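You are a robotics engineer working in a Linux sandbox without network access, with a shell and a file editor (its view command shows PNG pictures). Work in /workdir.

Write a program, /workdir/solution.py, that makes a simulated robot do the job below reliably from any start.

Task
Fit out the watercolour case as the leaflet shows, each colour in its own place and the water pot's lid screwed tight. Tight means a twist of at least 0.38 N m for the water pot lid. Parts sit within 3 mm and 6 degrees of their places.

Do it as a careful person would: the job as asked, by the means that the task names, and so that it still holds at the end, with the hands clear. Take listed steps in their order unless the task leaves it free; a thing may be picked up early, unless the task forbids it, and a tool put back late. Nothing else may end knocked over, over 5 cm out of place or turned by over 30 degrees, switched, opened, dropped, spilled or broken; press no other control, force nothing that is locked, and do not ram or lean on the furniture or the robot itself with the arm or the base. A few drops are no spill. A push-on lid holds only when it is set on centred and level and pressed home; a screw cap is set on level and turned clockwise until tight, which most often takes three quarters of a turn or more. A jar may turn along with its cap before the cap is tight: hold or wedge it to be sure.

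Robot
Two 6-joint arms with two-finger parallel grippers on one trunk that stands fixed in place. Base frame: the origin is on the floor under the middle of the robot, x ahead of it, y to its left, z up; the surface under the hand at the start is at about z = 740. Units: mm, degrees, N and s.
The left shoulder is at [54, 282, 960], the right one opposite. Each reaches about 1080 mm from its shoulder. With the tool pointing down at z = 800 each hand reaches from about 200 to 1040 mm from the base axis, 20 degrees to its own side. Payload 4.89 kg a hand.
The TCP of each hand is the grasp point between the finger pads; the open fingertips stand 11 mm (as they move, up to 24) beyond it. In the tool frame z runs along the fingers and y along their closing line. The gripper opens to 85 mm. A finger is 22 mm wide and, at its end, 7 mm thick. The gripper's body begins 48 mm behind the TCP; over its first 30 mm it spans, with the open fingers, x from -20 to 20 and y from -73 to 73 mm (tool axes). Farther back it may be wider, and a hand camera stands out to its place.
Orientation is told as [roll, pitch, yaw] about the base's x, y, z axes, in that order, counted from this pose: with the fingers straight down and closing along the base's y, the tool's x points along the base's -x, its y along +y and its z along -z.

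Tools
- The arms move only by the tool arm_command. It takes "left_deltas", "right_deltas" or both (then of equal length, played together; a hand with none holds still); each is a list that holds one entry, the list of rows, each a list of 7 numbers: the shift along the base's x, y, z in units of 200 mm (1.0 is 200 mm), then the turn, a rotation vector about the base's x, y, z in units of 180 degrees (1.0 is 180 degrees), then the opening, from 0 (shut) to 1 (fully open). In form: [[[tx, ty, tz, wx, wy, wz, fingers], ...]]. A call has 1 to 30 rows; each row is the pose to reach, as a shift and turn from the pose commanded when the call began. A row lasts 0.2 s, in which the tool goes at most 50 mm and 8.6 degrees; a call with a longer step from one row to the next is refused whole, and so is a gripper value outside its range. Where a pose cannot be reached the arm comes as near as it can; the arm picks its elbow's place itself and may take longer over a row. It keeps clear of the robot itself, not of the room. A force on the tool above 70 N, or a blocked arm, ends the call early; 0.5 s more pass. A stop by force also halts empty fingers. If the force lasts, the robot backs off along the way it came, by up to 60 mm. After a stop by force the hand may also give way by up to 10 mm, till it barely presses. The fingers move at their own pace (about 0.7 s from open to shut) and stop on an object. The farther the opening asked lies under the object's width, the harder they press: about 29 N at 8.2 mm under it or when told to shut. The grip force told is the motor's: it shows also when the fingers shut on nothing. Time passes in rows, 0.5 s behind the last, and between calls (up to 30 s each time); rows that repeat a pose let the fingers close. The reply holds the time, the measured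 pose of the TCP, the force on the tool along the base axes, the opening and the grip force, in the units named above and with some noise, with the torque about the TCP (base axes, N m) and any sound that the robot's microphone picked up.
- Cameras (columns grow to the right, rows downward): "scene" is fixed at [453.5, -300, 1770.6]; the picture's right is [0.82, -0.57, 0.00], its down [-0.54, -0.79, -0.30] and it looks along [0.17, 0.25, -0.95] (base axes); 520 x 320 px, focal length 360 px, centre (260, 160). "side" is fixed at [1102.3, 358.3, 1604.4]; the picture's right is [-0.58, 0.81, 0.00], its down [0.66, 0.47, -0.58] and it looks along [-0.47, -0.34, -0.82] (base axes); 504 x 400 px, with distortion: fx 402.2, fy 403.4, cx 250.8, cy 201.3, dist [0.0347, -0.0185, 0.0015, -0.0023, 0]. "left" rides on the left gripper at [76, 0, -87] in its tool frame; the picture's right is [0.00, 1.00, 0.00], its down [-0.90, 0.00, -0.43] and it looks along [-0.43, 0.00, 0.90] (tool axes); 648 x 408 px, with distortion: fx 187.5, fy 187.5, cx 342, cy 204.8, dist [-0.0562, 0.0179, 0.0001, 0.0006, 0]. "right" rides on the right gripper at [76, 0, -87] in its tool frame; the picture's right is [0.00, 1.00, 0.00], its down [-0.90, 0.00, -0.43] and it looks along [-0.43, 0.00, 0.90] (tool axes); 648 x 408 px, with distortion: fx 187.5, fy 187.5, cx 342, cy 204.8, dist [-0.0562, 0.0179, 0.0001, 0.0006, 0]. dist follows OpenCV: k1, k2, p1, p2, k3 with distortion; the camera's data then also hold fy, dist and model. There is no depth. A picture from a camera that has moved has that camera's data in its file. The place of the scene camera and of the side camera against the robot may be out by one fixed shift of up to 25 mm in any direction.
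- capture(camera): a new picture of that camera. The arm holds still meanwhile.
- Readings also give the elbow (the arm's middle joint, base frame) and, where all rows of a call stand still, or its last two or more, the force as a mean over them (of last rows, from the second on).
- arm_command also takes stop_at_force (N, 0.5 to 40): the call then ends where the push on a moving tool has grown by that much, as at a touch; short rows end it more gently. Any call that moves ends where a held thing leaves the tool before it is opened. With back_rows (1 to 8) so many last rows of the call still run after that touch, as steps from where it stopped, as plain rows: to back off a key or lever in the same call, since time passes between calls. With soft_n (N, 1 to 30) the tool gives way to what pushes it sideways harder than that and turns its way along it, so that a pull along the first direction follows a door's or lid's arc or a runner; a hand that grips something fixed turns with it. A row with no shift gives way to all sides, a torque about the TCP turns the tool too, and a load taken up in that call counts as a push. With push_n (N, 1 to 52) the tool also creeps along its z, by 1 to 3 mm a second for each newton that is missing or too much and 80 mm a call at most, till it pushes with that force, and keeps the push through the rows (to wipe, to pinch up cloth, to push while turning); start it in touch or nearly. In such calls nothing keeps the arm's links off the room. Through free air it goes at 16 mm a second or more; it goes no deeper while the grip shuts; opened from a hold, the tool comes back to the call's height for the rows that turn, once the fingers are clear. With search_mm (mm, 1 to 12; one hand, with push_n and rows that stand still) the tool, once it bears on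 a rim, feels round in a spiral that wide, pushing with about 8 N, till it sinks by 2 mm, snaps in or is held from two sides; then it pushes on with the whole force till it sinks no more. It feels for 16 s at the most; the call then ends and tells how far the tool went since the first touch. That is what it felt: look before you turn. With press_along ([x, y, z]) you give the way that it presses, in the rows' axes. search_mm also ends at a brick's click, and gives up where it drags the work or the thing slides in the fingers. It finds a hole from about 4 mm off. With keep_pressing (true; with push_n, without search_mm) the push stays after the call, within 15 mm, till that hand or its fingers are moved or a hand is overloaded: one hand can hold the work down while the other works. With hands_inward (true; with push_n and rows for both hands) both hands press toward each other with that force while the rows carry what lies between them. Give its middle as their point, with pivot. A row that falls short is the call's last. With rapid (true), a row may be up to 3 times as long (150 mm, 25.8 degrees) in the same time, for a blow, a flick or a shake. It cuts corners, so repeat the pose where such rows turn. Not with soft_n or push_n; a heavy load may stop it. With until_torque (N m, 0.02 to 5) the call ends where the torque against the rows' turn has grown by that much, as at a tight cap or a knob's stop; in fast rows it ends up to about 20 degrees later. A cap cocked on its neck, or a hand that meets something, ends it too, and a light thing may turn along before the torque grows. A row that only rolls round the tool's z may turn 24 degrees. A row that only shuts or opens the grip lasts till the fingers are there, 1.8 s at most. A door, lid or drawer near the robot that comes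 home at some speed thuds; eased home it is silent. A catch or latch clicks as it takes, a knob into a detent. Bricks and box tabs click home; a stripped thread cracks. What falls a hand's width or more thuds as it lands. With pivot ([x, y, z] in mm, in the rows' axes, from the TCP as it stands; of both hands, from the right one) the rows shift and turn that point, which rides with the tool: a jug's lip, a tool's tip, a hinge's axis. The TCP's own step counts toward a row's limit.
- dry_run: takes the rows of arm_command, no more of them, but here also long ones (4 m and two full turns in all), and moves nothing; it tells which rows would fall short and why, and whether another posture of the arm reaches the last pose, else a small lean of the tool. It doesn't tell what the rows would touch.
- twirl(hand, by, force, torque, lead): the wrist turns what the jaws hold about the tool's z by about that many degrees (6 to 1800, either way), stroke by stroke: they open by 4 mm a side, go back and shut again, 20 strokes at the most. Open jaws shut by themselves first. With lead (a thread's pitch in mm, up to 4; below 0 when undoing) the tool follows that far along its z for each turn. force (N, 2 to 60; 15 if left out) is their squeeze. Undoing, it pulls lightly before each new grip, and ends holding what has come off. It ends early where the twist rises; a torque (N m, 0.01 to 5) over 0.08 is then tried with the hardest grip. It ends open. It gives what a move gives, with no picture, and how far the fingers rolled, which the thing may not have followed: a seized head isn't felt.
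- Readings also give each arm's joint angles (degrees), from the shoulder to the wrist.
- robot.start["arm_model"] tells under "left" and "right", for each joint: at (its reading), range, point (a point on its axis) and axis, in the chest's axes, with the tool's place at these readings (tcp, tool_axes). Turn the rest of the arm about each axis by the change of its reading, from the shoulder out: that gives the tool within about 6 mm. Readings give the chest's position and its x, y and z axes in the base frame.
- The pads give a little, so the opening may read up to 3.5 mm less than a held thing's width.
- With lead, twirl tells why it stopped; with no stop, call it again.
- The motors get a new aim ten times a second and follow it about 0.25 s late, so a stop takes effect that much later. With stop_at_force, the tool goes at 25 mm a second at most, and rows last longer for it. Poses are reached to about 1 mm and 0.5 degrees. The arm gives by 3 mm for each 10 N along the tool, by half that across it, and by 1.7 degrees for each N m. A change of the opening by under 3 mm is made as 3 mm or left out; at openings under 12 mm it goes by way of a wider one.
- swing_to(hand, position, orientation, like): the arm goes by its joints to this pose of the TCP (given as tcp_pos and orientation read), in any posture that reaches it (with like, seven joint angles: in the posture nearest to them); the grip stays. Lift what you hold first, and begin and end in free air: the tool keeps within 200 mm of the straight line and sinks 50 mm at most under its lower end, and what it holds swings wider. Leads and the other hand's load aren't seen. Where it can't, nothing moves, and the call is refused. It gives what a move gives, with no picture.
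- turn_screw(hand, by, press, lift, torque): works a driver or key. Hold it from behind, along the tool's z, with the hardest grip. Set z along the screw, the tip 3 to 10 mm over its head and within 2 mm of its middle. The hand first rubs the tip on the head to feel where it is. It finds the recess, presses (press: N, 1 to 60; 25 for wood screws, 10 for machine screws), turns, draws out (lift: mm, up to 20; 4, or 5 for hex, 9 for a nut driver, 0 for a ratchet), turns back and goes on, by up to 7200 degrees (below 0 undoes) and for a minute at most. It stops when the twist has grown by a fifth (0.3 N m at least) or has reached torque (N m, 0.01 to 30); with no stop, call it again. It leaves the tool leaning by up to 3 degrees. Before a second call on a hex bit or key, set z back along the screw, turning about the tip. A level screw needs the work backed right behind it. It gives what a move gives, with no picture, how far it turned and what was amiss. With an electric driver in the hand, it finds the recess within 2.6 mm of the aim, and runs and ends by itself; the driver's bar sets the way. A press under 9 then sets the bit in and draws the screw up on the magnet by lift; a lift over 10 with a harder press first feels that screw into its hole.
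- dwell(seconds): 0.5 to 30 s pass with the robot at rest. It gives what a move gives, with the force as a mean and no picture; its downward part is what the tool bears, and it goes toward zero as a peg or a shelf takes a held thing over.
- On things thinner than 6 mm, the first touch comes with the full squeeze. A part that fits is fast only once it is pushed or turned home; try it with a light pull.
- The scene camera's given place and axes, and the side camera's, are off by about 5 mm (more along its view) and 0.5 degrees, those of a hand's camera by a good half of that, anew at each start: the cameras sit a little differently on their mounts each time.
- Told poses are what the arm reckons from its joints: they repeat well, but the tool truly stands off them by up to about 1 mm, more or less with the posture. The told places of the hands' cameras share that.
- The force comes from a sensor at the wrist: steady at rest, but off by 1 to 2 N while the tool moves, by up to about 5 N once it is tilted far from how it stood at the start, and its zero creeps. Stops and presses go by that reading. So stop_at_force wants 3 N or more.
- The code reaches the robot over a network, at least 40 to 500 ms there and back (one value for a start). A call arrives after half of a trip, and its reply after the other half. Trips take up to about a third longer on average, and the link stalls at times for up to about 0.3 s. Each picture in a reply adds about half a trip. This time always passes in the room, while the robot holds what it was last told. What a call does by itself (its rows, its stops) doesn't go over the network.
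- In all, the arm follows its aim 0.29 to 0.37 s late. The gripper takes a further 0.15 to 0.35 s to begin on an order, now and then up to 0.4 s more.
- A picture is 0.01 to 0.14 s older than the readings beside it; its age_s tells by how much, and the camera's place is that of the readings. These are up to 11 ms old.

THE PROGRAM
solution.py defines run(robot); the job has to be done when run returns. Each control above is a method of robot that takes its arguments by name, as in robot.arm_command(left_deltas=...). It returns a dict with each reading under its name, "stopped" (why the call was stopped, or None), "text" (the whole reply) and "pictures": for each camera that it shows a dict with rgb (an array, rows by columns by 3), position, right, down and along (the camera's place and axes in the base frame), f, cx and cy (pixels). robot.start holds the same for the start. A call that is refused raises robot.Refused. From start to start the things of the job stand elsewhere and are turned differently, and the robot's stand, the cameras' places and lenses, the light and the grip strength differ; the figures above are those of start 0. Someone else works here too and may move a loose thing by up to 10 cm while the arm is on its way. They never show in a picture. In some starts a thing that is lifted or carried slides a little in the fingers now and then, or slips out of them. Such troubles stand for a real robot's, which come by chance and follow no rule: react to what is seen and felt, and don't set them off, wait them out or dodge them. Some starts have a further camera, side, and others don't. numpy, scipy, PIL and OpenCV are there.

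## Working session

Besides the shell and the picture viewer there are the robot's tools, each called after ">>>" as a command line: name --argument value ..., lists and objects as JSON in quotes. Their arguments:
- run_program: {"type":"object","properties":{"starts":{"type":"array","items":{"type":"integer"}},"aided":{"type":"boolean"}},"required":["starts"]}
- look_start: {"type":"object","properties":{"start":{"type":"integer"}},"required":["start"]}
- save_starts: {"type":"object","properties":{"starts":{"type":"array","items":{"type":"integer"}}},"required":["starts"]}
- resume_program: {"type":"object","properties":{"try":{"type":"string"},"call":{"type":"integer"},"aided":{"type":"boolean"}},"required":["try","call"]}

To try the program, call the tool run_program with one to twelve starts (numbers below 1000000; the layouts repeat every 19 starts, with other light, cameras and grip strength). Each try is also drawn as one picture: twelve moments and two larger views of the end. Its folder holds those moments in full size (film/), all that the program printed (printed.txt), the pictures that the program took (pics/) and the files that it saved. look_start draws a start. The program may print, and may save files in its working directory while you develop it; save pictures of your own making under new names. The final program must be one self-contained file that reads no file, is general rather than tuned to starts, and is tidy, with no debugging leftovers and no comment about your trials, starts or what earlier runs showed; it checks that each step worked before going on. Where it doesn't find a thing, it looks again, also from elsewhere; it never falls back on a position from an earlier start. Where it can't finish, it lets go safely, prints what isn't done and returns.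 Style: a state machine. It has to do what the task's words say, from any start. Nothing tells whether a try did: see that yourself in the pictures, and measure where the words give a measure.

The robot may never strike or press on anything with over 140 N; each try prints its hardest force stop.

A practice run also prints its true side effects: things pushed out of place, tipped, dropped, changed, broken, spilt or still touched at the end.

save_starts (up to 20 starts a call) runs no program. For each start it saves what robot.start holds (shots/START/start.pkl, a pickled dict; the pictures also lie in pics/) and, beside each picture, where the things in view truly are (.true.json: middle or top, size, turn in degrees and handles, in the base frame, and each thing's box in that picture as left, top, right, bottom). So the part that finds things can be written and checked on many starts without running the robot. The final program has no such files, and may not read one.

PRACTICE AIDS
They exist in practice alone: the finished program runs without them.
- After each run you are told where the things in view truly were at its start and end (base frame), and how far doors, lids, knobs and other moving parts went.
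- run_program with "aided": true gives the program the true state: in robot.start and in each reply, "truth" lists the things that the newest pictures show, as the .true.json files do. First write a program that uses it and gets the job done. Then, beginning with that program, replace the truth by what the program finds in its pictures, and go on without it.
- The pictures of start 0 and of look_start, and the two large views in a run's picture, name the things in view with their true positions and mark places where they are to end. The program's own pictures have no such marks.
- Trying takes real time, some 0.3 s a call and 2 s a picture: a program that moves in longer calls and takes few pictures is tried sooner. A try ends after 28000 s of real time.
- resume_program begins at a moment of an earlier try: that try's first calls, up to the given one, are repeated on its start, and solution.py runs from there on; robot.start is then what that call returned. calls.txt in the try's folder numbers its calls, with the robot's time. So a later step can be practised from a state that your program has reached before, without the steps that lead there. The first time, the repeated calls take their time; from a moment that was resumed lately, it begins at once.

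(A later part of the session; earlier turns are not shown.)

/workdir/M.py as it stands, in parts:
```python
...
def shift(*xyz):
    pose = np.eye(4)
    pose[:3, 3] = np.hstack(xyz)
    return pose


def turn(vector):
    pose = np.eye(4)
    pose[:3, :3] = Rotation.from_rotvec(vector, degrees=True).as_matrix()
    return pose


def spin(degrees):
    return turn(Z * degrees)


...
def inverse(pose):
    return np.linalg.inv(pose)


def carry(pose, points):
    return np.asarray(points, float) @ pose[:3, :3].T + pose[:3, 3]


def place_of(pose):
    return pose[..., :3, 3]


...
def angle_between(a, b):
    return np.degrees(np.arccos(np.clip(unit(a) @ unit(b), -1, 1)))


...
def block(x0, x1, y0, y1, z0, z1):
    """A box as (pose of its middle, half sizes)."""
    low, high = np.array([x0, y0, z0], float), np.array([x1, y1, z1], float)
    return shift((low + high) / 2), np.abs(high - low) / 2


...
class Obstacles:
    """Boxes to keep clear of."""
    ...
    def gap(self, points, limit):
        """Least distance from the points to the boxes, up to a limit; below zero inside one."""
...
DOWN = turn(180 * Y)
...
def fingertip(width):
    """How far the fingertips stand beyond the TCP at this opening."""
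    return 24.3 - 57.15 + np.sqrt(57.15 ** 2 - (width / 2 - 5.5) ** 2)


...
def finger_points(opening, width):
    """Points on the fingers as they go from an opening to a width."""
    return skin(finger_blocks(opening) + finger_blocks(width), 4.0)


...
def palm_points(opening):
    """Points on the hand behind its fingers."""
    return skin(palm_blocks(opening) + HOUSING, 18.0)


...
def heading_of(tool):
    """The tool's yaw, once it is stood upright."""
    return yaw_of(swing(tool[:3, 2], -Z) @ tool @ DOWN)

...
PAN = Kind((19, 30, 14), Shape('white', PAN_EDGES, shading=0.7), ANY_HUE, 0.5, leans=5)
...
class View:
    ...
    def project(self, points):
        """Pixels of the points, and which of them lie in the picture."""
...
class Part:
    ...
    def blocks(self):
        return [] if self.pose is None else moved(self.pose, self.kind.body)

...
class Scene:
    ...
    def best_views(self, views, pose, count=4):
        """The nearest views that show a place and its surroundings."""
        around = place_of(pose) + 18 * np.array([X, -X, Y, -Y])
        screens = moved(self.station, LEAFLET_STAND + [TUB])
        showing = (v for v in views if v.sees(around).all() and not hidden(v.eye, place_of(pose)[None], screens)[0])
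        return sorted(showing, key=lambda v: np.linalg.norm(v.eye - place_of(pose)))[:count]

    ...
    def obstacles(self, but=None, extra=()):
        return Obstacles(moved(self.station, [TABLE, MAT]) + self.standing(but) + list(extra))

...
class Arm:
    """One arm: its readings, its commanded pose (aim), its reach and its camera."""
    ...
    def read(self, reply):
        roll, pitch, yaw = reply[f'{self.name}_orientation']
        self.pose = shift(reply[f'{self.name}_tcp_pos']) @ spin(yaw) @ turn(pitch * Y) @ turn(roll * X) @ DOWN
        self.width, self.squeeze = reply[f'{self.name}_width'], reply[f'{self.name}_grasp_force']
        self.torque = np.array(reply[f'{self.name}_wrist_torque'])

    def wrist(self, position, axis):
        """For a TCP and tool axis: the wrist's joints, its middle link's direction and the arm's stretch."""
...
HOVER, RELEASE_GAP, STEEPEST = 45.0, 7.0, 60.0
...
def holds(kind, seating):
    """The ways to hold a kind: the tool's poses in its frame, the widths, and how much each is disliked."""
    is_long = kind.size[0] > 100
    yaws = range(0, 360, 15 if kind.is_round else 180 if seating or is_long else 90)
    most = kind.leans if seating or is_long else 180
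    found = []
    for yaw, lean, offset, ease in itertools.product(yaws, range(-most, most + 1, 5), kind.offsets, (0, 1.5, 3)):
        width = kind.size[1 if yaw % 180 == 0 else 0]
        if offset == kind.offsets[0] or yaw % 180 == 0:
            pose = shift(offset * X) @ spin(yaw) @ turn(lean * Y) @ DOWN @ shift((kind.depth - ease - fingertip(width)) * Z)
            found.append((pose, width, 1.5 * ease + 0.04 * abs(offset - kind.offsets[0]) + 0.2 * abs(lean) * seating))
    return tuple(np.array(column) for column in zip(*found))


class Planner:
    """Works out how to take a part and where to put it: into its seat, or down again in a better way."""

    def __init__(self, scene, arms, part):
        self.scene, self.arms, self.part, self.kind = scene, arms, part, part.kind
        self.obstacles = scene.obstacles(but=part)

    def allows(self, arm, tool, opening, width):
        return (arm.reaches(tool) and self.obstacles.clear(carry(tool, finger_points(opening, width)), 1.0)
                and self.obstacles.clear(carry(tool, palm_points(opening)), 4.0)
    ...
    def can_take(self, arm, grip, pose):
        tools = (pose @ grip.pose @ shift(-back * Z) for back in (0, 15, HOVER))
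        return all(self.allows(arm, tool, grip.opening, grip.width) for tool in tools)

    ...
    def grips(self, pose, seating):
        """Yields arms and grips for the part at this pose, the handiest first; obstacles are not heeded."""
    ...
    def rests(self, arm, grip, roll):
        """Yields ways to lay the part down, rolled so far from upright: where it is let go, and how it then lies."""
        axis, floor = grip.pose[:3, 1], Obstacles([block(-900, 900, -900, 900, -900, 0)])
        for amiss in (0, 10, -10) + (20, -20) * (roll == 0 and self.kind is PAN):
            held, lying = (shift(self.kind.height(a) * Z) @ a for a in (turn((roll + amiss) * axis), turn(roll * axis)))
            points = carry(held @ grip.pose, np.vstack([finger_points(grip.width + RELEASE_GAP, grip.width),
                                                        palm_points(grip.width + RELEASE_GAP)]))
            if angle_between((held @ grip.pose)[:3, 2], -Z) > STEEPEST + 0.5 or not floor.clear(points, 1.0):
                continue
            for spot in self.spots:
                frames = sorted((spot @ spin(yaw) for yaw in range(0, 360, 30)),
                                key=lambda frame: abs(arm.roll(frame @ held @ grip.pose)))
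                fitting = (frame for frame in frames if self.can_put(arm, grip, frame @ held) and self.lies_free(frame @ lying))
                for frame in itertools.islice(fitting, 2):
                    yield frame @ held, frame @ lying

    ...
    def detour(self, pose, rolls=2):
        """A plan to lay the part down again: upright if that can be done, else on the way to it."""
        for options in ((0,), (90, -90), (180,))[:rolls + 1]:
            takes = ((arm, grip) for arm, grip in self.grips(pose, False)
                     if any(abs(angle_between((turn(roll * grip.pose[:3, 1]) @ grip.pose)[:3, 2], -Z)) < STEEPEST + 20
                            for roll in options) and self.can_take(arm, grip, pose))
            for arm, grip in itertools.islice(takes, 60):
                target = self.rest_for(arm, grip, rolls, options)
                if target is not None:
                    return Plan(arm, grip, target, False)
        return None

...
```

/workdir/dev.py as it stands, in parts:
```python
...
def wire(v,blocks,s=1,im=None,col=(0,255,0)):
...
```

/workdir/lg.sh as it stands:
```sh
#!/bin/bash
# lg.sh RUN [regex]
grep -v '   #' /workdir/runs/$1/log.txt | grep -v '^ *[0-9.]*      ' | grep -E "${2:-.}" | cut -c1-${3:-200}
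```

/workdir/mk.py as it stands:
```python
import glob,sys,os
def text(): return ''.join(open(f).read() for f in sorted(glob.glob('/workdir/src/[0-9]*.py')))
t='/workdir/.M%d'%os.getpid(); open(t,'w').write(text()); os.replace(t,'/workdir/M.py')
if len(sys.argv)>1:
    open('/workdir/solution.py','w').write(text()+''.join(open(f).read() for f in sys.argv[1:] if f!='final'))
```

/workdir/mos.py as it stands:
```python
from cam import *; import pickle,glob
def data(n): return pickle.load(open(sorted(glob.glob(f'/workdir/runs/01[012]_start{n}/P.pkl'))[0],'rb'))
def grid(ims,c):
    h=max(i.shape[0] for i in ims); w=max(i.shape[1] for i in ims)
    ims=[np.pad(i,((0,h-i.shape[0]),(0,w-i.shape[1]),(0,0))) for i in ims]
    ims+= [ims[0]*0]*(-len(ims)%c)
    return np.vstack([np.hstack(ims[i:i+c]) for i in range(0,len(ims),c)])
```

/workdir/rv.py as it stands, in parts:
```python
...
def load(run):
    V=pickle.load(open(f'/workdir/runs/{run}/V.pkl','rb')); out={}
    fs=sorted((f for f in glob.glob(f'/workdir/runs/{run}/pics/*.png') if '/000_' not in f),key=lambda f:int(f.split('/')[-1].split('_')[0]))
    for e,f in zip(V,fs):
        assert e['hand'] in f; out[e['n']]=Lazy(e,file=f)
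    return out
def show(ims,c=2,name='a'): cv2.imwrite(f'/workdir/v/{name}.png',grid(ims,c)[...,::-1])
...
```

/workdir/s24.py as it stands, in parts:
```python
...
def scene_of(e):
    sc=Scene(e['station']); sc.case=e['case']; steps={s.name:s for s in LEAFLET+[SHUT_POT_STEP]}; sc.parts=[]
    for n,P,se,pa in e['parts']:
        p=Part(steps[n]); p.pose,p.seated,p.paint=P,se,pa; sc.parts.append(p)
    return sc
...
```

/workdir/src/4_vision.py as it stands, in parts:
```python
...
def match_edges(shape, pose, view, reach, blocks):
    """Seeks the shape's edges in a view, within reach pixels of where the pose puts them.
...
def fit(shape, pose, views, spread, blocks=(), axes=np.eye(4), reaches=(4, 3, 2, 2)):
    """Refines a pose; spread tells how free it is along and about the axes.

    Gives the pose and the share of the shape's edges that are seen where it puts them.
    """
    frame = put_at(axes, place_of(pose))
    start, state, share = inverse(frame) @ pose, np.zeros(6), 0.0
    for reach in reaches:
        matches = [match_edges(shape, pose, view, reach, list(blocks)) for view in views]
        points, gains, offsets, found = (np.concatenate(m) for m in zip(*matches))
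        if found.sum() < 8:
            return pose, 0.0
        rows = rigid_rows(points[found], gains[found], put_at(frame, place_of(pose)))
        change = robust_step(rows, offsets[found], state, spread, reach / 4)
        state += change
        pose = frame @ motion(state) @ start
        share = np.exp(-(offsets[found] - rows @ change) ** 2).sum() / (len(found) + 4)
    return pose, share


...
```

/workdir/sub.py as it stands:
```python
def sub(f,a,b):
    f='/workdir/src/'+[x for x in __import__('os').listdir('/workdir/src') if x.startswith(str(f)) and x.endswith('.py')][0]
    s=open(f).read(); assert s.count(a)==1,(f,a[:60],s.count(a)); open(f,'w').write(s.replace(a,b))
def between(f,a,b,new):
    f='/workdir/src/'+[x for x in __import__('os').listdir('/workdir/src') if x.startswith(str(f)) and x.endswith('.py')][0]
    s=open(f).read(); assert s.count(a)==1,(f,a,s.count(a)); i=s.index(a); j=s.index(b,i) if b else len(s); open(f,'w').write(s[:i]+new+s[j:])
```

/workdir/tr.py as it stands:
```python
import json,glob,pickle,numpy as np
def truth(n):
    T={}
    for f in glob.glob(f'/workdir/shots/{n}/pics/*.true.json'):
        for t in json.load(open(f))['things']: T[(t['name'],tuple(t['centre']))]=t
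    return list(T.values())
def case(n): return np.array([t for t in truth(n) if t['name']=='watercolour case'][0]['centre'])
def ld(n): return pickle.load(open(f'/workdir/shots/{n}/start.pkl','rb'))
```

```bash
cd /workdir && ./lg.sh 018_start6 . 220 | tail -50; grep -n 'orange\|white' runs/018_start6/log.txt | head -20
```

```text
  91.4   case (814.8 40.2 749.0|t0.0 y-0.1) mounts [array([ 1.1, -1.8,  2.6]), array([ 2.6,  2. , -1. ])]
  91.4 look back rail cpu12
 106.4   seen (759.6 -350.5 753.0|t0.0 y68.8) 0.80 TRUE pan rail e[-0.4 -0.5  0. ] t0 y69.0 plan right True (743.7 -391.4 775.0|t10.0 h68.8) > (859.8 51.8 783.0|t10.0 h89.9) w37/51
 106.4 take back rail cpu12
 116.1 bring back rail cpu12
 120.3   held -0.8 1.0 TRUE pan rail e[-0.3  0.1  0.3] t0 y90.0 case (814.4 40.5 749.0|t0.0 y-0.2)
 120.3 seat back rail cpu12
 125.9   height 0.3
 129.8 check back rail cpu12
 129.8 seek back rail cpu12
 145.5   case (814.8 40.6 749.0|t0.0 y0.0) mounts [array([ 1.1, -1.8,  2.6]), array([ 2.6,  2. , -1. ])]
 145.5 look front rail cpu13
 157.5   seen (679.9 -245.7 753.0|t0.0 y89.5) 0.78 TRUE pan rail e[-0.1 -0.7  0. ] t0 y-90.0 plan right True (679.8 -265.7 773.8|t0.0 h89.5) > (798.7 76.1 781.8|t0.0 h90.0) w37/51
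 157.5 take front rail cpu13
 167.2 bring front rail cpu13
 170.9   held -0.2 -0.1 TRUE pan rail e[-0.1 -0.  -0.4] t1 y-89.0 case (814.2 40.5 749.0|t0.0 y-0.0)
 170.9 seat front rail cpu13
 176.3   height 1.2
 180.0 check front rail cpu13
 180.0 seek front rail cpu13
 196.2   case (815.0 40.5 749.0|t0.0 y-0.0) mounts [array([ 1.1, -1.8,  2.6]), array([ 2.6,  2. , -1. ])]
 196.2 look white pan cpu13
 203.2   seen (826.2 382.8 756.0|t0.0 y87.7) 0.66 TRUE white paint pan e[-0.8  0.8  0. ] t0 y87.0 plan left False (826.2 382.8 779.7|t0.0 h-2.3) > (805.3 359.2 779.6|t0.0 h-0.1) w19/33
 203.2 peep white pan cpu14
 206.9   shadows [np.float32(0.409818), None]
 206.9 look orange pan cpu14
 206.9   SETBACK no way to take it
 206.9 recover orange pan cpu14
 206.9 seek beige pan cpu14
 254.2   case (815.3 40.3 749.0|t0.0 y0.0) mounts [array([ 1.1, -1.8,  2.6]), array([ 2.6,  2. , -1. ])]
 254.2 look orange pan cpu18
 268.3   SETBACK it is not where it was seen
 268.3 recover orange pan cpu18
 268.3 seek orange pan cpu18
 278.5 Traceback (most recent call last):
  File "solution.py", line 1940, in run
    try: j.run()
  File "solution.py", line 1444, in run
    state = state()
  File "solution.py", line 1912, in g
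    try: r=f(j)
  File "solution.py", line 1547, in seek
    self.scene.follow_case(self.scene.best_views(views, self.scene.case))
    ~~~~~~~~~~~~~~~~~~~~~~^^^^^^^^^^^^^^^^^^^^^^^^^^^^^^^^^^^^^^^^^^^^^^^
  File "solution.py", line 1013, in follow_case
    case, share = fit(CASE, self.case, views, spread, blocks)
  File "solution.py", line 583, in fit
    points, gains, offsets, found = (np.concatenate(m) for m in zip(*matches))
    ^^^^^^^^^^^^^^^^^^^^^^^^^^^^^
ValueError: not enough values to unpack (expected 4, got 0)
63:  91.4      white pan (826.3 382.5 756.0|t0.0 y87.2) 0.71 ? 
65:  91.4      orange pan (880.2 485.8 749.5|t90.0 y102.0) 0.54 ? 
116: 145.5      white pan (826.3 382.5 756.0|t0.0 y87.2) 0.71 ? 
118: 145.5      orange pan (880.2 485.8 749.5|t90.0 y102.0) 0.54 ? 
170: 196.2      white pan (826.3 382.5 756.0|t0.0 y87.2) 0.71 ? 
172: 196.2      orange pan (880.2 485.8 749.5|t90.0 y102.0) 0.54 ? 
187: 196.2 look white pan cpu13
192: 203.2   seen (826.2 382.8 756.0|t0.0 y87.7) 0.66 TRUE white paint pan e[-0.8  0.8  0. ] t0 y87.0 plan left False (826.2 382.8 779.7|t0.0 h-2.3) > (805.3 359.2 779.6|t0.0 h-0.1) w19/33
193: 203.2 peep white pan cpu14
197: 206.9 look orange pan cpu14
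199: 206.9 recover orange pan cpu14
237: 254.2      white pan (826.7 382.2 756.0|t0.0 y87.3) 0.80  
239: 254.2      orange pan (758.3 514.4 761.7|t54.5 y-44.5) 0.57 ? 
254: 254.2 look orange pan cpu18
261: 268.3 recover orange pan cpu18
262: 268.3 seek orange pan cpu18
```

```bash
cd /workdir && ./lg.sh 018_start13 'SETBACK|NOTSEATED|height|Trace|held|shadows' 160
```

```text
 101.6   held -0.2 0.6 TRUE pan rail e[0.  0.1 0.5] t2 y90.0 case (814.8 -160.4 748.4|t0.0 y0.0)
 106.1   height 2.4
 135.8   held -0.3 -0.2 TRUE pan rail e[-0.4 -0.9 -0.7] t0 y90.0 case (814.8 -160.4 748.4|t0.0 y0.1)
 140.8   height -0.3
 172.9   shadows [np.float32(0.24440193), None]
 202.0   height 0.0
 212.4   shadows [np.float32(0.15501791), None]
 236.7   held 0.2 0.4 TRUE white paint pan e[ 0.6 -0.1 -0. ] t0 y-90.0 case (815.2 -159.8 748.4|t0.0 y-0.0)
 241.8   height 0.1
 268.0   held 0.4 0.6 TRUE yellow paint pan e[-0.3 -0.8 -1.1] t1 y90.0 case (815.2 -160.3 748.4|t0.0 y0.1)
 272.9   height -0.1
 300.4   height -0.5
 325.4   held 0.3 0.3 TRUE orange paint pan e[ 0.4  0.  -1. ] t1 y-90.0 case (815.0 -160.9 748.4|t0.0 y-0.0)
 330.5   height -0.1
 355.3   height -0.3
 376.1   held 0.5 None TRUE red paint pan e[ 0.1 -0.9 -1. ] t1 y-90.0 case (815.2 -160.2 748.4|t0.0 y-0.1)
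 380.9   height 0.1
 399.8   held 0.7 1.1 TRUE pink paint pan e[ 0.1 -1.4 -0.7] t0 y-90.0 case (815.3 -160.6 748.4|t0.0 y0.1)
 404.8   height 0.1
 425.2   held 0.2 0.2 TRUE purple paint pan e[-0.1 -0.5 -0.6] t0 y-90.0 case (815.0 -160.9 748.4|t0.0 y0.0)
 429.8   height 0.3
 454.6   held 0.4 -0.0 TRUE blue paint pan e[ 0.5  0.6 -0.6] t0 y90.0 case (816.1 -159.4 748.4|t0.0 y0.3)
 459.3   height 0.2
 478.0   held 0.3 0.3 TRUE teal paint pan e[ 0.4  0.2 -0.8] t0 y90.0 case (816.2 -159.3 748.4|t0.0 y0.3)
 483.1   height 0.1
 503.9   held 0.2 0.5 TRUE green paint pan e[-0.1  0.1 -0.8] t0 y90.0 case (815.8 -159.9 748.4|t0.0 y0.2)
 508.8   height -0.5
 537.2   held -0.5 -0.6 TRUE beige paint pan e[ 0.5 -1.3 -0.3] t1 y-89.0 case (814.8 -160.7 748.4|t0.0 y0.1)
 542.2   height -0.2
 565.9   height -0.3
 586.5   held -0.0 -0.2 TRUE brown paint pan e[-0.2 -0.7 -0.8] t0 y-90.0 case (814.9 -160.6 748.4|t0.0 y0.1)
 591.7   height -0.5
 617.0   height 0.4
 637.7   held -0.0 -0.3 TRUE black paint pan e[-0.5 -0.9  0.1] t1 y90.0 case (814.3 -160.4 748.4|t0.0 y0.1)
 642.6   height 0.1
 667.6   height 0.5
 690.8   held None 0.1  case (815.2 -160.1 748.4|t0.0 y0.0)
 695.5   height 0.0
 716.5   held 0.4 1.5 TRUE china mixing dish e[-0.6 -0.2 -0.8] t0 y-90.0 case (814.5 -160.6 748.4|t0.0 y0.0)
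 721.4   height 0.3
 758.4   held -0.4 -0.6  case (814.9 -160.8 748.4|t0.0 y0.1)
 763.4   height 0.2
 798.1   held -0.8 0.4  case (814.5 -160.8 748.4|t0.0 y0.0)
 949.7   held None 2.8  case (815.0 -160.9 748.4|t0.0 y0.1)
 953.3   height 6.5
 980.8   held 0.1 0.3  case (815.1 -160.4 748.4|t0.0 y0.0)
 985.7   height 0.7
```

View /workdir/runs/018_start13/film.png

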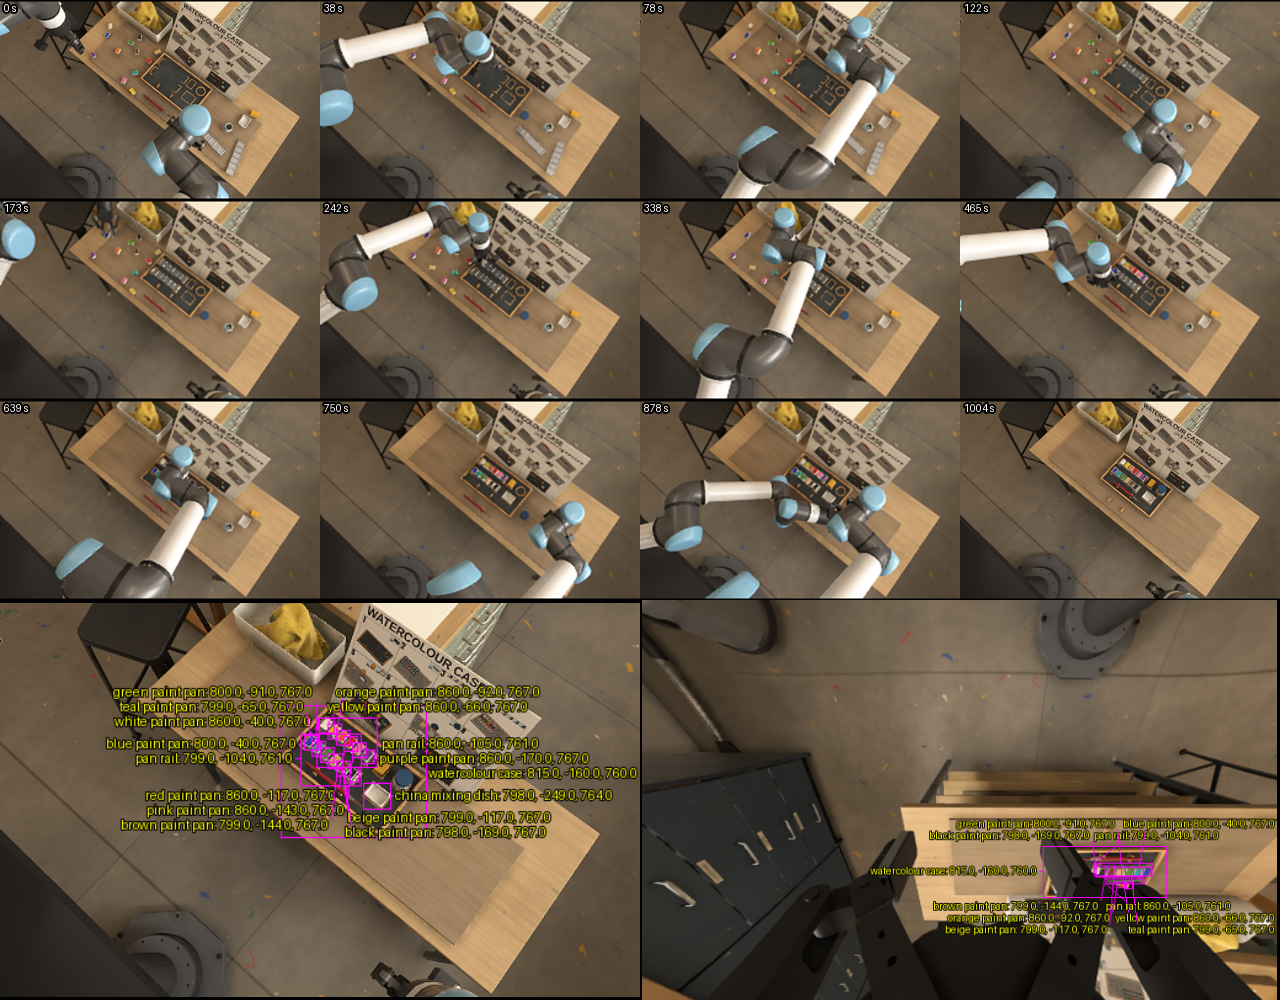

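```bash
cd /workdir && awk '$1>=790 && $1<=830' runs/018_start13/log.txt | cut -c1-210; awk '$1>=930 && $1<=965' runs/018_start13/log.txt | cut -c1-260; cat s24.py; cat dev.py
```

```text
 790.3    #459 r 12 {'stop_at_force': 6} o55 [780.3, -359.9, 773.5] [-0.1, 0.0, 4.3] F [-0.1, -0.9, 0.4] T [0.13, 0.0, 0.03] w 54.3 0.0  
 791.8    #460 r 2  o31 [780.3, -359.9, 773.5] [-0.1, 0.0, 4.3] F [0.0, -0.9, -0.1] T [0.14, 0.01, 0.04] w 40.8 25.7  
 791.8    #461 pic right
 794.0    #462 r 6  o31 [779.8, -359.9, 813.3] [-0.1, 0.0, 4.3] F [0.1, -0.4, -1.2] T [0.06, 0.02, 0.0] w 40.8 25.5  
 794.0 bring lid cpu20
 798.1    #463 r 17  o31 [860.9, -274.4, 848.6] [0.2, 0.1, 110.0] F [-0.1, -0.8, -0.6] T [0.12, -0.01, 0.01] w 40.8 25.0  
 798.1    #464 pic right
 798.1   held -0.8 0.4  case (814.5 -160.8 748.4|t0.0 y0.0)
 798.1 set_lid_on lid cpu20
 799.5    #465 r 2  o31 [860.7, -274.6, 842.4] [0.2, 0.1, 110.0] F [0.3, -1.1, -0.7] T [0.16, 0.05, 0.02] w 40.8 25.6  
 800.4    #466 r 1  o31 [860.7, -274.6, 842.3] [0.2, 0.1, 110.0] F [0.4, -1.0, -0.5] T [0.14, 0.07, 0.03] w 40.8 25.5  
 801.3    #467 r 1  o31 [860.7, -274.6, 842.3] [0.2, 0.1, 110.0] F [0.0, -1.0, -0.5] T [0.15, 0.01, 0.02] w 40.8 25.4  
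 802.2    #468 r 1  o31 [860.7, -274.6, 842.3] [0.2, 0.1, 110.0] F [0.1, -1.2, -0.6] T [0.17, 0.02, 0.02] w 40.8 25.5  
 803.1    #469 r 1  o31 [860.7, -274.6, 842.3] [0.2, 0.1, 110.0] F [0.1, -1.0, -0.5] T [0.14, 0.02, 0.02] w 40.8 25.1  
 804.3    #470 r 2  o31 [860.9, -274.7, 829.0] [0.2, 0.1, 110.0] F [0.1, -0.9, -0.3] T [0.14, 0.02, 0.02] w 40.8 25.0  
 807.8    #471 r 15 {'stop_at_force': 4} o31 [861.2, -274.5, 818.0] [0.1, 0.1, 110.0] F [0.0, -0.5, 0.2] T [0.17, -0.04, 0.03] w 40.8 25.1 stopped in row 15 (right hand): the force on the tool changed by as muc
 809.8    #472 r 6 {'push_n': 12} o31 [861.3, -274.6, 817.6] [-0.1, 0.1, 110.0] F [-0.9, 0.9, 10.7] T [0.1, -0.01, 0.03] w 40.8 24.9  
 810.8    #473 r 1  o31 [861.2, -274.7, 817.7] [-0.1, 0.0, 110.0] F [0.5, 0.7, 4.9] T [0.16, -0.08, 0.04] w 40.8 25.1  
 810.8 start_thread lid cpu20
 815.6    #474 r 20 {'push_n': 10} o31 [861.6, -275.2, 816.6] [0.0, -0.3, -39.7] F [-0.2, -1.8, 7.7] T [0.02, 0.07, 0.05] w 40.8 25.1  
 817.9    #475 r 8 {'push_n': 10} o31 [861.4, -275.0, 816.1] [0.2, 0.0, -99.7] F [-2.1, -0.9, 8.2] T [0.07, 0.23, 0.02] w 40.8 25.8  
 818.8    #476 r 1  o31 [861.4, -274.9, 816.2] [0.3, 0.0, -99.7] F [-0.8, -0.6, 4.5] T [0.06, 0.13, 0.01] w 40.8 25.4  
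 818.8 lift_pot lid cpu20
 820.9    #477 r 7  o31 [860.8, -274.8, 873.3] [0.4, 0.1, -99.8] F [0.4, -0.7, -1.5] T [0.11, 0.06, 0.0] w 40.8 25.5  
 820.9 clamp_pot shut water pot cpu20
 825.3    #478 r 18  o31 [790.8, -352.9, 871.6] [0.0, -0.3, 43.8] F [0.4, -0.7, -1.5] T [0.12, 0.08, 0.01] w 40.8 25.6  
 828.1    #479 r 10  o31 [755.9, -391.6, 870.8] [0.0, -0.3, 114.9] F [-0.2, 0.1, -0.6] T [-0.01, 0.0, 0.01] w 40.8 25.4  
 930.4    #524 r 2  o0 [755.9, -392.5, 871.6] [0.0, 0.1, 123.8] F [2.0, -3.9, -0.6] T [-0.03, -0.13, 0.58] w 40.8 27.1  
 931.5    #525 r 2  o0 [755.9, -392.5, 871.7] [0.0, 0.1, 122.0] F [1.5, -3.4, -1.0] T [-0.1, -0.19, 0.59] w 40.8 27.1  
 931.5 hand_back shut water pot cpu21
 933.1    #526 r 2  o50 [755.8, -392.2, 871.1] [0.0, -0.1, 120.9] F [0.0, -1.0, -1.5] T [0.17, 0.02, 0.02] w 49.7 0.1  
 934.2    #527 r 2  o50 [755.8, -392.2, 871.2] [0.0, -0.1, 115.4] F [0.0, -0.8, -1.2] T [0.12, 0.02, 0.02] w 49.7 0.0  
 935.7    #528 r 2  o0 [756.1, -392.1, 871.3] [0.0, -0.1, 115.4] F [0.5, -0.7, -0.9] T [0.15, -0.01, 0.02] w 40.8 26.9  
 937.2    #529 l 2  o56 [745.2, -376.5, 828.4] [-0.7, -65.1, -54.8] F [-0.2, 2.5, 0.7] T [-0.07, 0.0, -0.17] w 55.9 0.0  
 940.0    #530 l 10  o56 [693.5, -302.2, 870.5] [-0.7, -65.2, -54.8] F [0.8, 2.5, 0.3] T [-0.1, 0.02, -0.28] w 55.9 0.0  
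 945.3    #531 l 23  o56 [479.2, 519.7, 1049.5] [0.1, -0.2, -0.1] F [-0.3, -0.2, -0.6] T [0.04, -0.04, 0.0] w 55.6 0.1  
 945.3 bring shut water pot cpu21
 949.7    #532 r 18  o0 [859.3, -274.6, 842.3] [-0.1, 0.2, 0.7] F [-0.1, -1.3, -1.0] T [0.19, 0.0, 0.03] w 40.8 26.4  
 949.7    #533 pic right
 949.7   held None 2.8  case (815.0 -160.9 748.4|t0.0 y0.1)
 949.7 seat shut water pot cpu21
 951.0    #534 r 2  o0 [860.1, -275.2, 835.3] [-0.1, 0.2, 0.7] F [-0.3, -0.6, -0.4] T [0.09, -0.04, 0.03] w 40.8 27.1  
 953.3    #535 r 14 {'stop_at_force': 4} o0 [860.2, -275.2, 823.8] [-0.1, 0.2, 0.7] F [0.2, -0.8, 0.3] T [0.11, 0.07, 0.03] w 40.8 26.9 stopped in row 8 (right hand): the force on the tool changed by as much as was asked; the commanded pose now lies on the row
 953.3   height 6.5
 961.3    #536 r 3 {'push_n': 8, 'search_mm': 4} o0 [862.9, -275.6, 817.7] [0.3, -0.6, -0.9] F [-0.5, -0.8, 1.0] T [0.07, -0.05, 0.04] w 40.8 26.6 stopped in row 3 (right hand): it sank and bears again, or is held from two sides; the commanded pose is now the 
 962.6    #537 r 2  o48 [862.9, -275.6, 817.7] [0.3, -0.6, -0.9] F [0.0, -1.0, -0.5] T [0.16, 0.01, 0.04] w 48.1 0.1  
 964.5    #538 r 6  o48 [862.7, -275.8, 862.0] [0.3, -0.6, -0.9] F [-0.2, -1.0, -1.2] T [0.14, -0.03, 0.01] w 48.1 0.1  
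 964.5 check shut water pot cpu21
 964.5    #539 pic right
 964.5 look brush cpu21
from rv import *
import sys
def scene_of(e):
    sc=Scene(e['station']); sc.case=e['case']; steps={s.name:s for s in LEAFLET+[SHUT_POT_STEP]}; sc.parts=[]
    for n,P,se,pa in e['parts']:
        p=Part(steps[n]); p.pose,p.seated,p.paint=P,se,pa; sc.parts.append(p)
    return sc
if __name__=='__main__':
    R={}
    for s in (0,4,5):
        V=load(f'013_start{s}')
        for e in V.values():
            if e['state']=='check':
                sc=scene_of(e); p=[p for p in sc.parts if p.step.name==e['part']][0]
                T,sh=sc.measure(p,[e['view']]); R.setdefault(('check',p.step.name.split()[-1]),[]).append([*sc.misfit(p,T),sh])
        es=[e for e in V.values() if e['state']=='inspect']; sc=scene_of(es[-1]); vs=[e['view'] for e in es]; sc.follow_case(vs)
        for p in sc.parts:
            T,sh=sc.measure(p,sc.best_views(vs,p.pose)); R.setdefault(('insp',p.step.name.split()[-1]),[]).append([*sc.misfit(p,T),sh])
        if s==int(sys.argv[1]): show([v.rgb for v in vs],2)
    for k,r in sorted(R.items()): r=np.array(r); print(k,len(r),'dist',np.percentile(r[:,0],[50,100]),'ang',np.percentile(r[:,1],[50,100]),'share',np.percentile(r[:,2],[0,50,100]))
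import os,pickle,glob,time; os.system('python /workdir/mk.py')
from M import *
from mos import data,grid,save
np.set_printoptions(precision=2,suppress=True,linewidth=160)
NS=[int(f.split('start')[1].split('/')[0]) for f in sorted(glob.glob('/workdir/runs/01[01]_*/P.pkl'))]
def toolpose(p):
    T=shift(p['tcp']); T[:3,:3]=Rotation.from_euler('xyz',p['ori'],degrees=True).as_matrix()@np.diag([-1,1,-1.]); return T
def view(p,m=np.eye(4),w=85,wood=np.array([175,135,97.])): return View(p,m,moved(toolpose(p),finger_blocks(w)+palm_blocks(w)),wood)
def matcol(case,V):
    pts=carry(case,[[x,y,0] for x in range(-160,80,12) for y in [*range(-400,-170,12),*range(180,410,12)]]); return np.median(np.vstack([sample(v.rgb,v.project(pts[v.sees(pts)])[0]) for v in V]),0)
def truth(P): return list({(t['name'],tuple(t['centre'])):t for p in P for t in (p['truth'] or [])}.values())
def draw(shape,pose,v,blocks=[],s=4,r=None,reach=2):
    pts,g,o,f=match_edges(shape,pose,v,reach,list(blocks)); px=v.project(pts)[0]
    im=cv2.resize(v.rgb,None,fx=s,fy=s,interpolation=cv2.INTER_CUBIC).clip(0,255).astype(np.uint8)
    for u,k,d in zip(px,f,o): cv2.circle(im,tuple(np.round((u+.5)*s-.5).astype(int)),1,(0,255,0) if k and abs(d)<.8 else (255,0,255) if k else (255,0,0),-1)
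    if r:
        c=(v.project(place_of(pose))[0]*s).astype(int).clip(0,[647*s,407*s]); im=np.pad(im,((r*s,r*s),(r*s,r*s),(0,0)))[c[1]:c[1]+2*r*s,c[0]:c[0]+2*r*s]
    return im

def wire(v,blocks,s=1,im=None,col=(0,255,0)):
    if im is None: im=cv2.resize(v.rgb,None,fx=s,fy=s,interpolation=cv2.INTER_CUBIC).clip(0,255).astype(np.uint8)
    for b in blocks:
        C=corners(*b)
        for i in range(8):
            for k in(1,2,4):
                if not i&k:
                    px,ok=v.project(C[i]+np.linspace(0,1,30)[:,None]*(C[i|k]-C[i]))
                    for u in px[ok]: cv2.circle(im,tuple(np.round((u+.5)*s-.5).astype(int)),0 if s<2 else 1,col,-1)
    return im
```

```bash
cd /workdir && export OMP_NUM_THREADS=1 && cat t_plan.py; cat > s30.py <<'E'
from s24 import *
V=load('018_start6')
e=[e for e in V.values() if e['state']=='peep'][0]
sc=scene_of(e)
p=[p for p in sc.parts if p.step.name=='orange pan'][0]
print(p.pose, inverse(sc.station)@p.pose)
vs=[x['view'] for x in V.values() if x['state'] in('set_up',)]
near=sc.best_views(vs,p.pose)
ims=[]
for v in near:
    c=v.project(place_of(p.pose))[0].astype(int)
    im=wire(v,p.blocks(),4); im=np.pad(im,((240,240),(240,240),(0,0)))[c[1]*4:c[1]*4+480,c[0]*4:c[0]*4+480]
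    ims.append(im)
show(ims,2)
for t in e['truth']: print(t['name'],t['centre'],t['tilt'],t['yaw'])
E
python s30.py
```

```text
from dev import *
from tr import ld
import sys
cal=pickle.load(open('cal.pkl','rb'))
def scene(n):
    f='scene%d.pkl'%n
    if not os.path.exists('cache/'+f):
        P=data(n)['P']; V=[]
        for h in('left','right'):
            case,m=cal[n,h]; W=[view(p,m) for p in P if p['hand']==h and p['tag'] in('survey','cal')]; w=matcol(case,W[:5])
            for v in W: v.wood=w
            V+=W
        S=Scene(put_at(case,[*case[:2,3],749.3])); S.survey(V); pickle.dump((S.case,[(p.step.name,p.pose,p.paint) for p in S.parts]),open('cache/'+f,'wb'))
    case,L=pickle.load(open('cache/'+f,'rb')); S=Scene(case)
    for p,(nm,pose,paint) in zip(S.parts,L): p.pose,p.paint=pose,paint
    return S
def flat(kind,t):
    up=t[2,:3]; ax=np.eye(3)[np.abs(up).argmax()]*np.sign(up[np.abs(up).argmax()]); f=put_at(swing(t[:3,:3]@ax,Z)@t,place_of(t)); f[2,3]=749.3+kind.height(f); return f
if __name__=='__main__':
  for n in eval(sys.argv[1]):
    class R: start=ld(n%19)
    arms=Arm(R,'left'),Arm(R,'right'); S=scene(n); out='%d %s:'%(n,place_of(S.case)[:2].round()); T0=time.time()
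    for p in S.parts:
        t0=time.time(); o=''
        for k in range(5):
            pl=Planner(S,arms,p); plan=pl.direct(p.pose) if tilt_of(p.pose)<45 else None
            if p.is_blank() and pl.peep(p.pose) is None: o+='(nopeep)'; plan=None
            plan=plan or pl.detour(p.pose)
            if plan is None: o+='FAIL'; break
            a=plan.arm; a.aim=plan.target@plan.grip.pose; t1,t2=(angle_between((q@plan.grip.pose)[:3,2],-Z) for q in(p.pose,plan.target))
            o+=a.name[0]+('' if plan.seats and t2<1 and plan.grip.opening-plan.grip.width>13 and t1<25 else '[%d>%d o%d%s]'%(t1,t2,plan.grip.opening-plan.grip.width,'' if plan.seats else ' t%d>%d'%(tilt_of(p.pose),tilt_of(plan.target))))
            if plan.seats: p.pose=plan.target; p.seated=True; break
            p.pose=flat(p.kind,plan.target)
        dt=time.time()-t0; out+=' '+(p.step.name[:6]+':' if len(o)>1 else '')+o+('(%.0fs)'%dt if dt>2 else '')
    print(out,'%.0fs'%(time.time()-T0),flush=True)
[[ -0.    -0.98  -0.21 880.21]
 [ -0.    -0.21   0.98 485.82]
 [ -1.     0.    -0.   749.53]
 [  0.     0.     0.     1.  ]] [[ -0.    -0.98  -0.21  64.76]
 [  0.    -0.21   0.98 445.72]
 [ -1.     0.     0.     0.56]
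 [  0.     0.     0.     1.  ]]
watercolour case [815.0, 40.0, 760.0] 0 -90.0
pan rail [799.0, 96.0, 761.0] 0 -90.0
white paint pan [827.0, 382.0, 756.0] 0 87.0
yellow paint pan [739.0, 523.0, 747.0] 0 -63.0
orange paint pan [881.0, 486.0, 749.0] 90 -15.0
red paint pan [632.0, 156.0, 753.0] 24 -67.0
pink paint pan [641.0, 460.0, 756.0] 0 59.0
purple paint pan [629.0, 329.0, 752.0] 23 38.0
pan rail [860.0, 96.0, 761.0] 0 90.0
blue paint pan [692.0, 176.0, 756.0] 0 -149.0
teal paint pan [816.0, 442.0, 756.0] 0 137.0
green paint pan [903.0, 361.0, 756.0] 0 -177.0
beige paint pan [715.0, 339.0, 756.0] 0 79.0
brown paint pan [814.0, 283.0, 756.0] 0 -79.0
black paint pan [877.0, 427.0, 756.0] 0 136.0
china mixing dish [861.0, -372.0, 756.0] 0 -63.0
```

View /workdir/v/a.png

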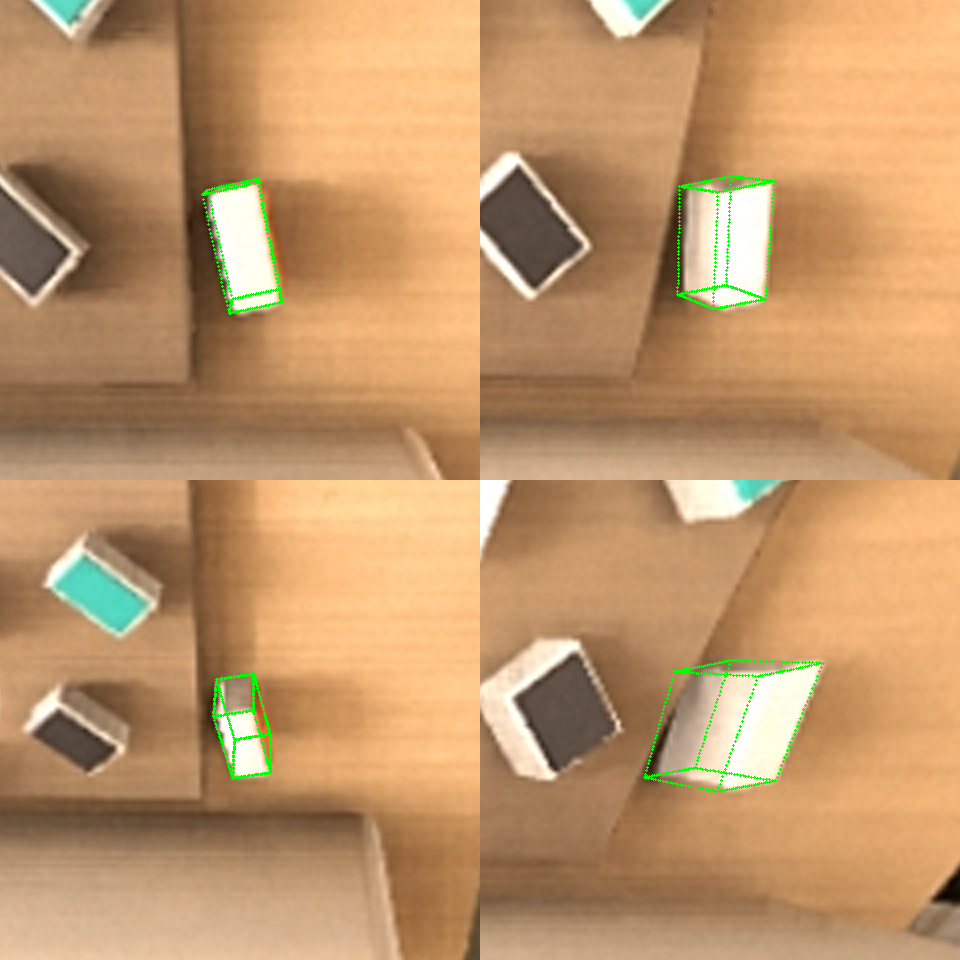

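```bash
cd /workdir && export OMP_NUM_THREADS=1 && cat > s31.py <<'E'
from s24 import *
from tr import ld
import collections
V=load('018_start6')
e=[e for e in V.values() if e['state']=='peep'][0]
sc=scene_of(e)
p=[p for p in sc.parts if p.step.name=='orange pan'][0]
class R: start=ld(6)
arms=Arm(R,'left'),Arm(R,'right')
pl=Planner(sc,arms,p)
for arm,g in pl.grips(p.pose,False):
    t=p.pose@g.pose
    if g.opening-g.width==9: print(arm.name,'w',g.width,'tilt %.0f head %.0f z %.1f'%(angle_between(t[:3,2],-Z),heading_of(t),t[2,3]),t[:3,2].round(2),'finger %.1f palm %.1f wrist %.0f'%(pl.obstacles.gap(carry(t,finger_points(g.opening,g.width)),9),pl.obstacles.gap(carry(t,palm_points(g.opening)),20),pl.obstacles.gap(arm.wrist(place_of(t),t[:3,2])[0],99)),pl.can_take(arm,g,p.pose))
t0=time.time(); print(pl.detour(p.pose),time.time()-t0)
E
python s31.py | awk 'NR%4==1' | head -40
```

```text
left w 30.0 tilt 0 head -78 z 772.5 [-0. -0. -1.] finger 0.1 palm -2.1 wrist 99 False
left w 30.0 tilt 15 head -78 z 771.7 [ 0.05 -0.25 -0.97] finger 2.9 palm -4.3 wrist 99 False
left w 30.0 tilt 25 head -78 z 770.4 [ 0.09 -0.41 -0.91] finger 4.5 palm -4.6 wrist 99 False
left w 30.0 tilt 35 head -78 z 768.4 [ 0.12 -0.56 -0.82] finger 2.8 palm -5.0 wrist 99 False
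left w 30.0 tilt 30 head 102 z 769.4 [ 0.1  -0.49 -0.87] finger 3.6 palm -5.5 wrist 99 False
left w 30.0 tilt 50 head -78 z 764.3 [ 0.16 -0.75 -0.64] finger 0.8 palm -4.0 wrist 99 False
left w 30.0 tilt 50 head 102 z 764.3 [ 0.16 -0.75 -0.64] finger 0.8 palm -4.0 wrist 99 False
left w 30.0 tilt 10 head -78 z 772.2 [-0.04  0.17 -0.98] finger -0.9 palm -4.9 wrist 99 False
left w 30.0 tilt 20 head -78 z 771.1 [-0.07  0.33 -0.94] finger -1.1 palm -11.1 wrist 99 False
left w 30.0 tilt 5 head -78 z 773.9 [ 0.02 -0.09 -1.  ] finger 2.5 palm -1.3 wrist 99 False
left w 30.0 tilt 25 head 102 z 770.4 [-0.09  0.41 -0.91] finger -0.9 palm -14.8 wrist 99 False
left w 30.0 tilt 25 head -78 z 771.7 [ 0.09 -0.41 -0.91] finger 5.8 palm -4.4 wrist 99 False
left w 30.0 tilt 35 head -78 z 769.6 [ 0.12 -0.56 -0.82] finger 4.1 palm -4.8 wrist 99 False
left w 30.0 tilt 30 head 102 z 770.7 [ 0.1  -0.49 -0.87] finger 4.9 palm -4.2 wrist 99 False
left w 30.0 tilt 40 head 102 z 768.3 [ 0.13 -0.63 -0.77] finger 3.3 palm -3.8 wrist 99 False
left w 30.0 tilt 45 head 102 z 766.9 [ 0.15 -0.69 -0.71] finger 2.5 palm -3.7 wrist 99 False
left w 30.0 tilt 55 head 102 z 763.6 [ 0.17 -0.8  -0.57] finger 1.1 palm -1.8 wrist 99 False
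left w 30.0 tilt 10 head 102 z 773.7 [-0.04  0.17 -0.98] finger -0.4 palm -4.2 wrist 99 False
left w 30.0 tilt 15 head 102 z 773.2 [-0.05  0.25 -0.97] finger -0.5 palm -6.3 wrist 99 False
left w 30.0 tilt 20 head 102 z 772.6 [-0.07  0.33 -0.94] finger -1.4 palm -9.7 wrist 99 False
left w 30.0 tilt 5 head -78 z 775.4 [ 0.02 -0.09 -1.  ] finger 4.0 palm -1.2 wrist 99 False
left w 30.0 tilt 15 head -78 z 774.6 [ 0.05 -0.25 -0.97] finger 5.8 palm -3.8 wrist 99 False
left w 30.0 tilt 20 head -78 z 774.0 [ 0.07 -0.33 -0.94] finger 6.7 palm -3.7 wrist 99 False
left w 30.0 tilt 30 head -78 z 772.0 [ 0.1  -0.49 -0.87] finger 6.2 palm -3.3 wrist 99 False
left w 30.0 tilt 5 head -78 z 775.4 [-0.02  0.09 -1.  ] finger 2.1 palm -3.0 wrist 99 False
left w 30.0 tilt 45 head -78 z 767.9 [ 0.15 -0.69 -0.71] finger 3.6 palm -2.6 wrist 99 False
left w 30.0 tilt 50 head -78 z 766.2 [ 0.16 -0.75 -0.64] finger 2.7 palm -3.5 wrist 99 False
left w 30.0 tilt 55 head -78 z 764.4 [ 0.17 -0.8  -0.57] finger 2.0 palm -0.6 wrist 99 False
left w 30.0 tilt 55 head 102 z 764.4 [ 0.17 -0.8  -0.57] finger 2.0 palm -0.6 wrist 99 False
left w 30.0 tilt 60 head -78 z 761.0 [-0.18  0.85 -0.5 ] finger -3.8 palm -30.2 wrist 69 False
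left w 30.0 tilt 15 head -78 z 774.6 [-0.05  0.25 -0.97] finger 0.1 palm -5.3 wrist 99 False
left w 30.0 tilt 20 head -78 z 774.0 [-0.07  0.33 -0.94] finger -0.8 palm -8.3 wrist 99 False
left w 30.0 tilt 25 head -78 z 773.1 [-0.09  0.41 -0.91] finger -1.0 palm -12.1 wrist 99 False
left w 30.0 tilt 30 head -78 z 772.0 [-0.1   0.49 -0.87] finger -1.8 palm -16.3 wrist 99 False
left w 30.0 tilt 35 head -78 z 770.8 [-0.12  0.56 -0.82] finger -1.5 palm -20.9 wrist 99 False
left w 30.0 tilt 40 head -78 z 769.4 [-0.13  0.63 -0.77] finger -1.9 palm -23.4 wrist 99 False
left w 30.0 tilt 50 head -78 z 766.2 [-0.16  0.75 -0.64] finger -2.9 palm -26.7 wrist 99 False
left w 30.0 tilt 60 head -78 z 762.5 [-0.18  0.85 -0.5 ] finger -4.2 palm -30.8 wrist 71 False
```

```bash
cd /workdir && export OMP_NUM_THREADS=1 && python - <<'E'
from sub import *
between(8,'''    is_long = kind.size[0] > 100
    yaws''','''    return tuple(np.array(column)''','''    is_long = kind.size[0] > 100
    sides = [spin(yaw) for yaw in range(0, 360, 15 if kind.is_round else 180 if seating or is_long else 90)]
    if kind is PAN and not seating:
        sides += [turn(90 * X), turn(-90 * X)]
    most = kind.leans if seating or is_long else 180
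    found = []
    for side, lean, offset, ease in itertools.product(sides, range(-most, most + 1, 5), kind.offsets, (0, 1.5, 3)):
        across = np.abs(side[:3, 1]).argmax()
        width = kind.size[across]
        if offset == kind.offsets[0] or across == 1:
            pose = shift(offset * X) @ side @ turn(lean * Y) @ DOWN @ shift((kind.depth - ease - fingertip(width)) * Z)
            found.append((pose, width, 1.5 * ease + 0.04 * abs(offset - kind.offsets[0]) + 0.2 * abs(lean) * seating
                          + 9 * (across == 2)))
''')
sub(8,'''class Planner:
    """Works''','''def rolled(grip, degrees):
    """A part's attitude when rolled from upright about the closing line; if held by top and bottom, about its y."""
    closing = grip.pose[:3, 1]
    return turn(degrees * (closing if abs(closing[2]) < 0.5 else Y))


class Planner:
    """Works''')
sub(8,'''        axis, floor = grip.pose[:3, 1], Obstacles([block(-900, 900, -900, 900, -900, 0)])
''','''        floor = Obstacles([block(-900, 900, -900, 900, -900, 0)])
''')
sub(8,'''(turn((roll + amiss) * axis), turn(roll * axis)))''','''(rolled(grip, roll + amiss), rolled(grip, roll)))''')
sub(8,'''                     if any(abs(angle_between((turn(roll * grip.pose[:3, 1]) @ grip.pose)[:3, 2], -Z)) < STEEPEST + 20
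''','''                     if any(angle_between((rolled(grip, roll) @ grip.pose)[:3, 2], -Z) < STEEPEST + 20
''')
# empty views
sub(4,'''    for reach in reaches:
        matches = [match_edges(shape, pose, view, reach, list(blocks)) for view in views]
''','''    for reach in reaches if views else ():
        matches = [match_edges(shape, pose, view, reach, list(blocks)) for view in views]
''') if 'for reach in reaches:' in open('src/4_vision.py').read() else sub(5,'x','x')
E
grep -n "def fit" -r src; grep -n "def plan_maps" -r src; cat sub.py; python s31.py | tail -8
```

```text
src/4_vision.py:158:def fit(shape, pose, views, spread, blocks=(), axes=np.eye(4), reaches=(4, 3, 2, 2)):
src/6_scene.py:112:    def fits_seat(self, part, pose):
src/4_vision.py:209:def plan_maps(views, area, z, cell, hues):
def sub(f,a,b):
    f='/workdir/src/'+[x for x in __import__('os').listdir('/workdir/src') if x.startswith(str(f)) and x.endswith('.py')][0]
    s=open(f).read(); assert s.count(a)==1,(f,a[:60],s.count(a)); open(f,'w').write(s.replace(a,b))
def between(f,a,b,new):
    f='/workdir/src/'+[x for x in __import__('os').listdir('/workdir/src') if x.startswith(str(f)) and x.endswith('.py')][0]
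    s=open(f).read(); assert s.count(a)==1,(f,a,s.count(a)); i=s.index(a); j=s.index(b,i) if b else len(s); open(f,'w').write(s[:i]+new+s[j:])
left w 14.0 tilt 60 head 12 z 762.9 [ 0.85  0.18 -0.5 ] finger -4.4 palm -20.0 wrist 53 False
Plan(arm=<M.Arm object at 0x7f2d97968ad0>, grip=Grip(pose=array([[ -0.  ,   0.  ,   1.  , -25.28],
       [  1.  ,   0.  ,   0.  ,  -0.  ],
       [ -0.  ,   1.  ,  -0.  ,   0.  ],
       [  0.  ,   0.  ,   0.  ,   1.  ]]), width=np.float64(14.0), opening=np.float64(28.0)), target=array([[  0.  ,  -1.  ,   0.  , 730.36],
       [ -0.  ,   0.  ,   1.  , 425.31],
       [ -1.  ,  -0.  ,  -0.  , 758.45],
       [  0.  ,   0.  ,   0.  ,   1.  ]]), seats=False) 0.3548882007598877
```

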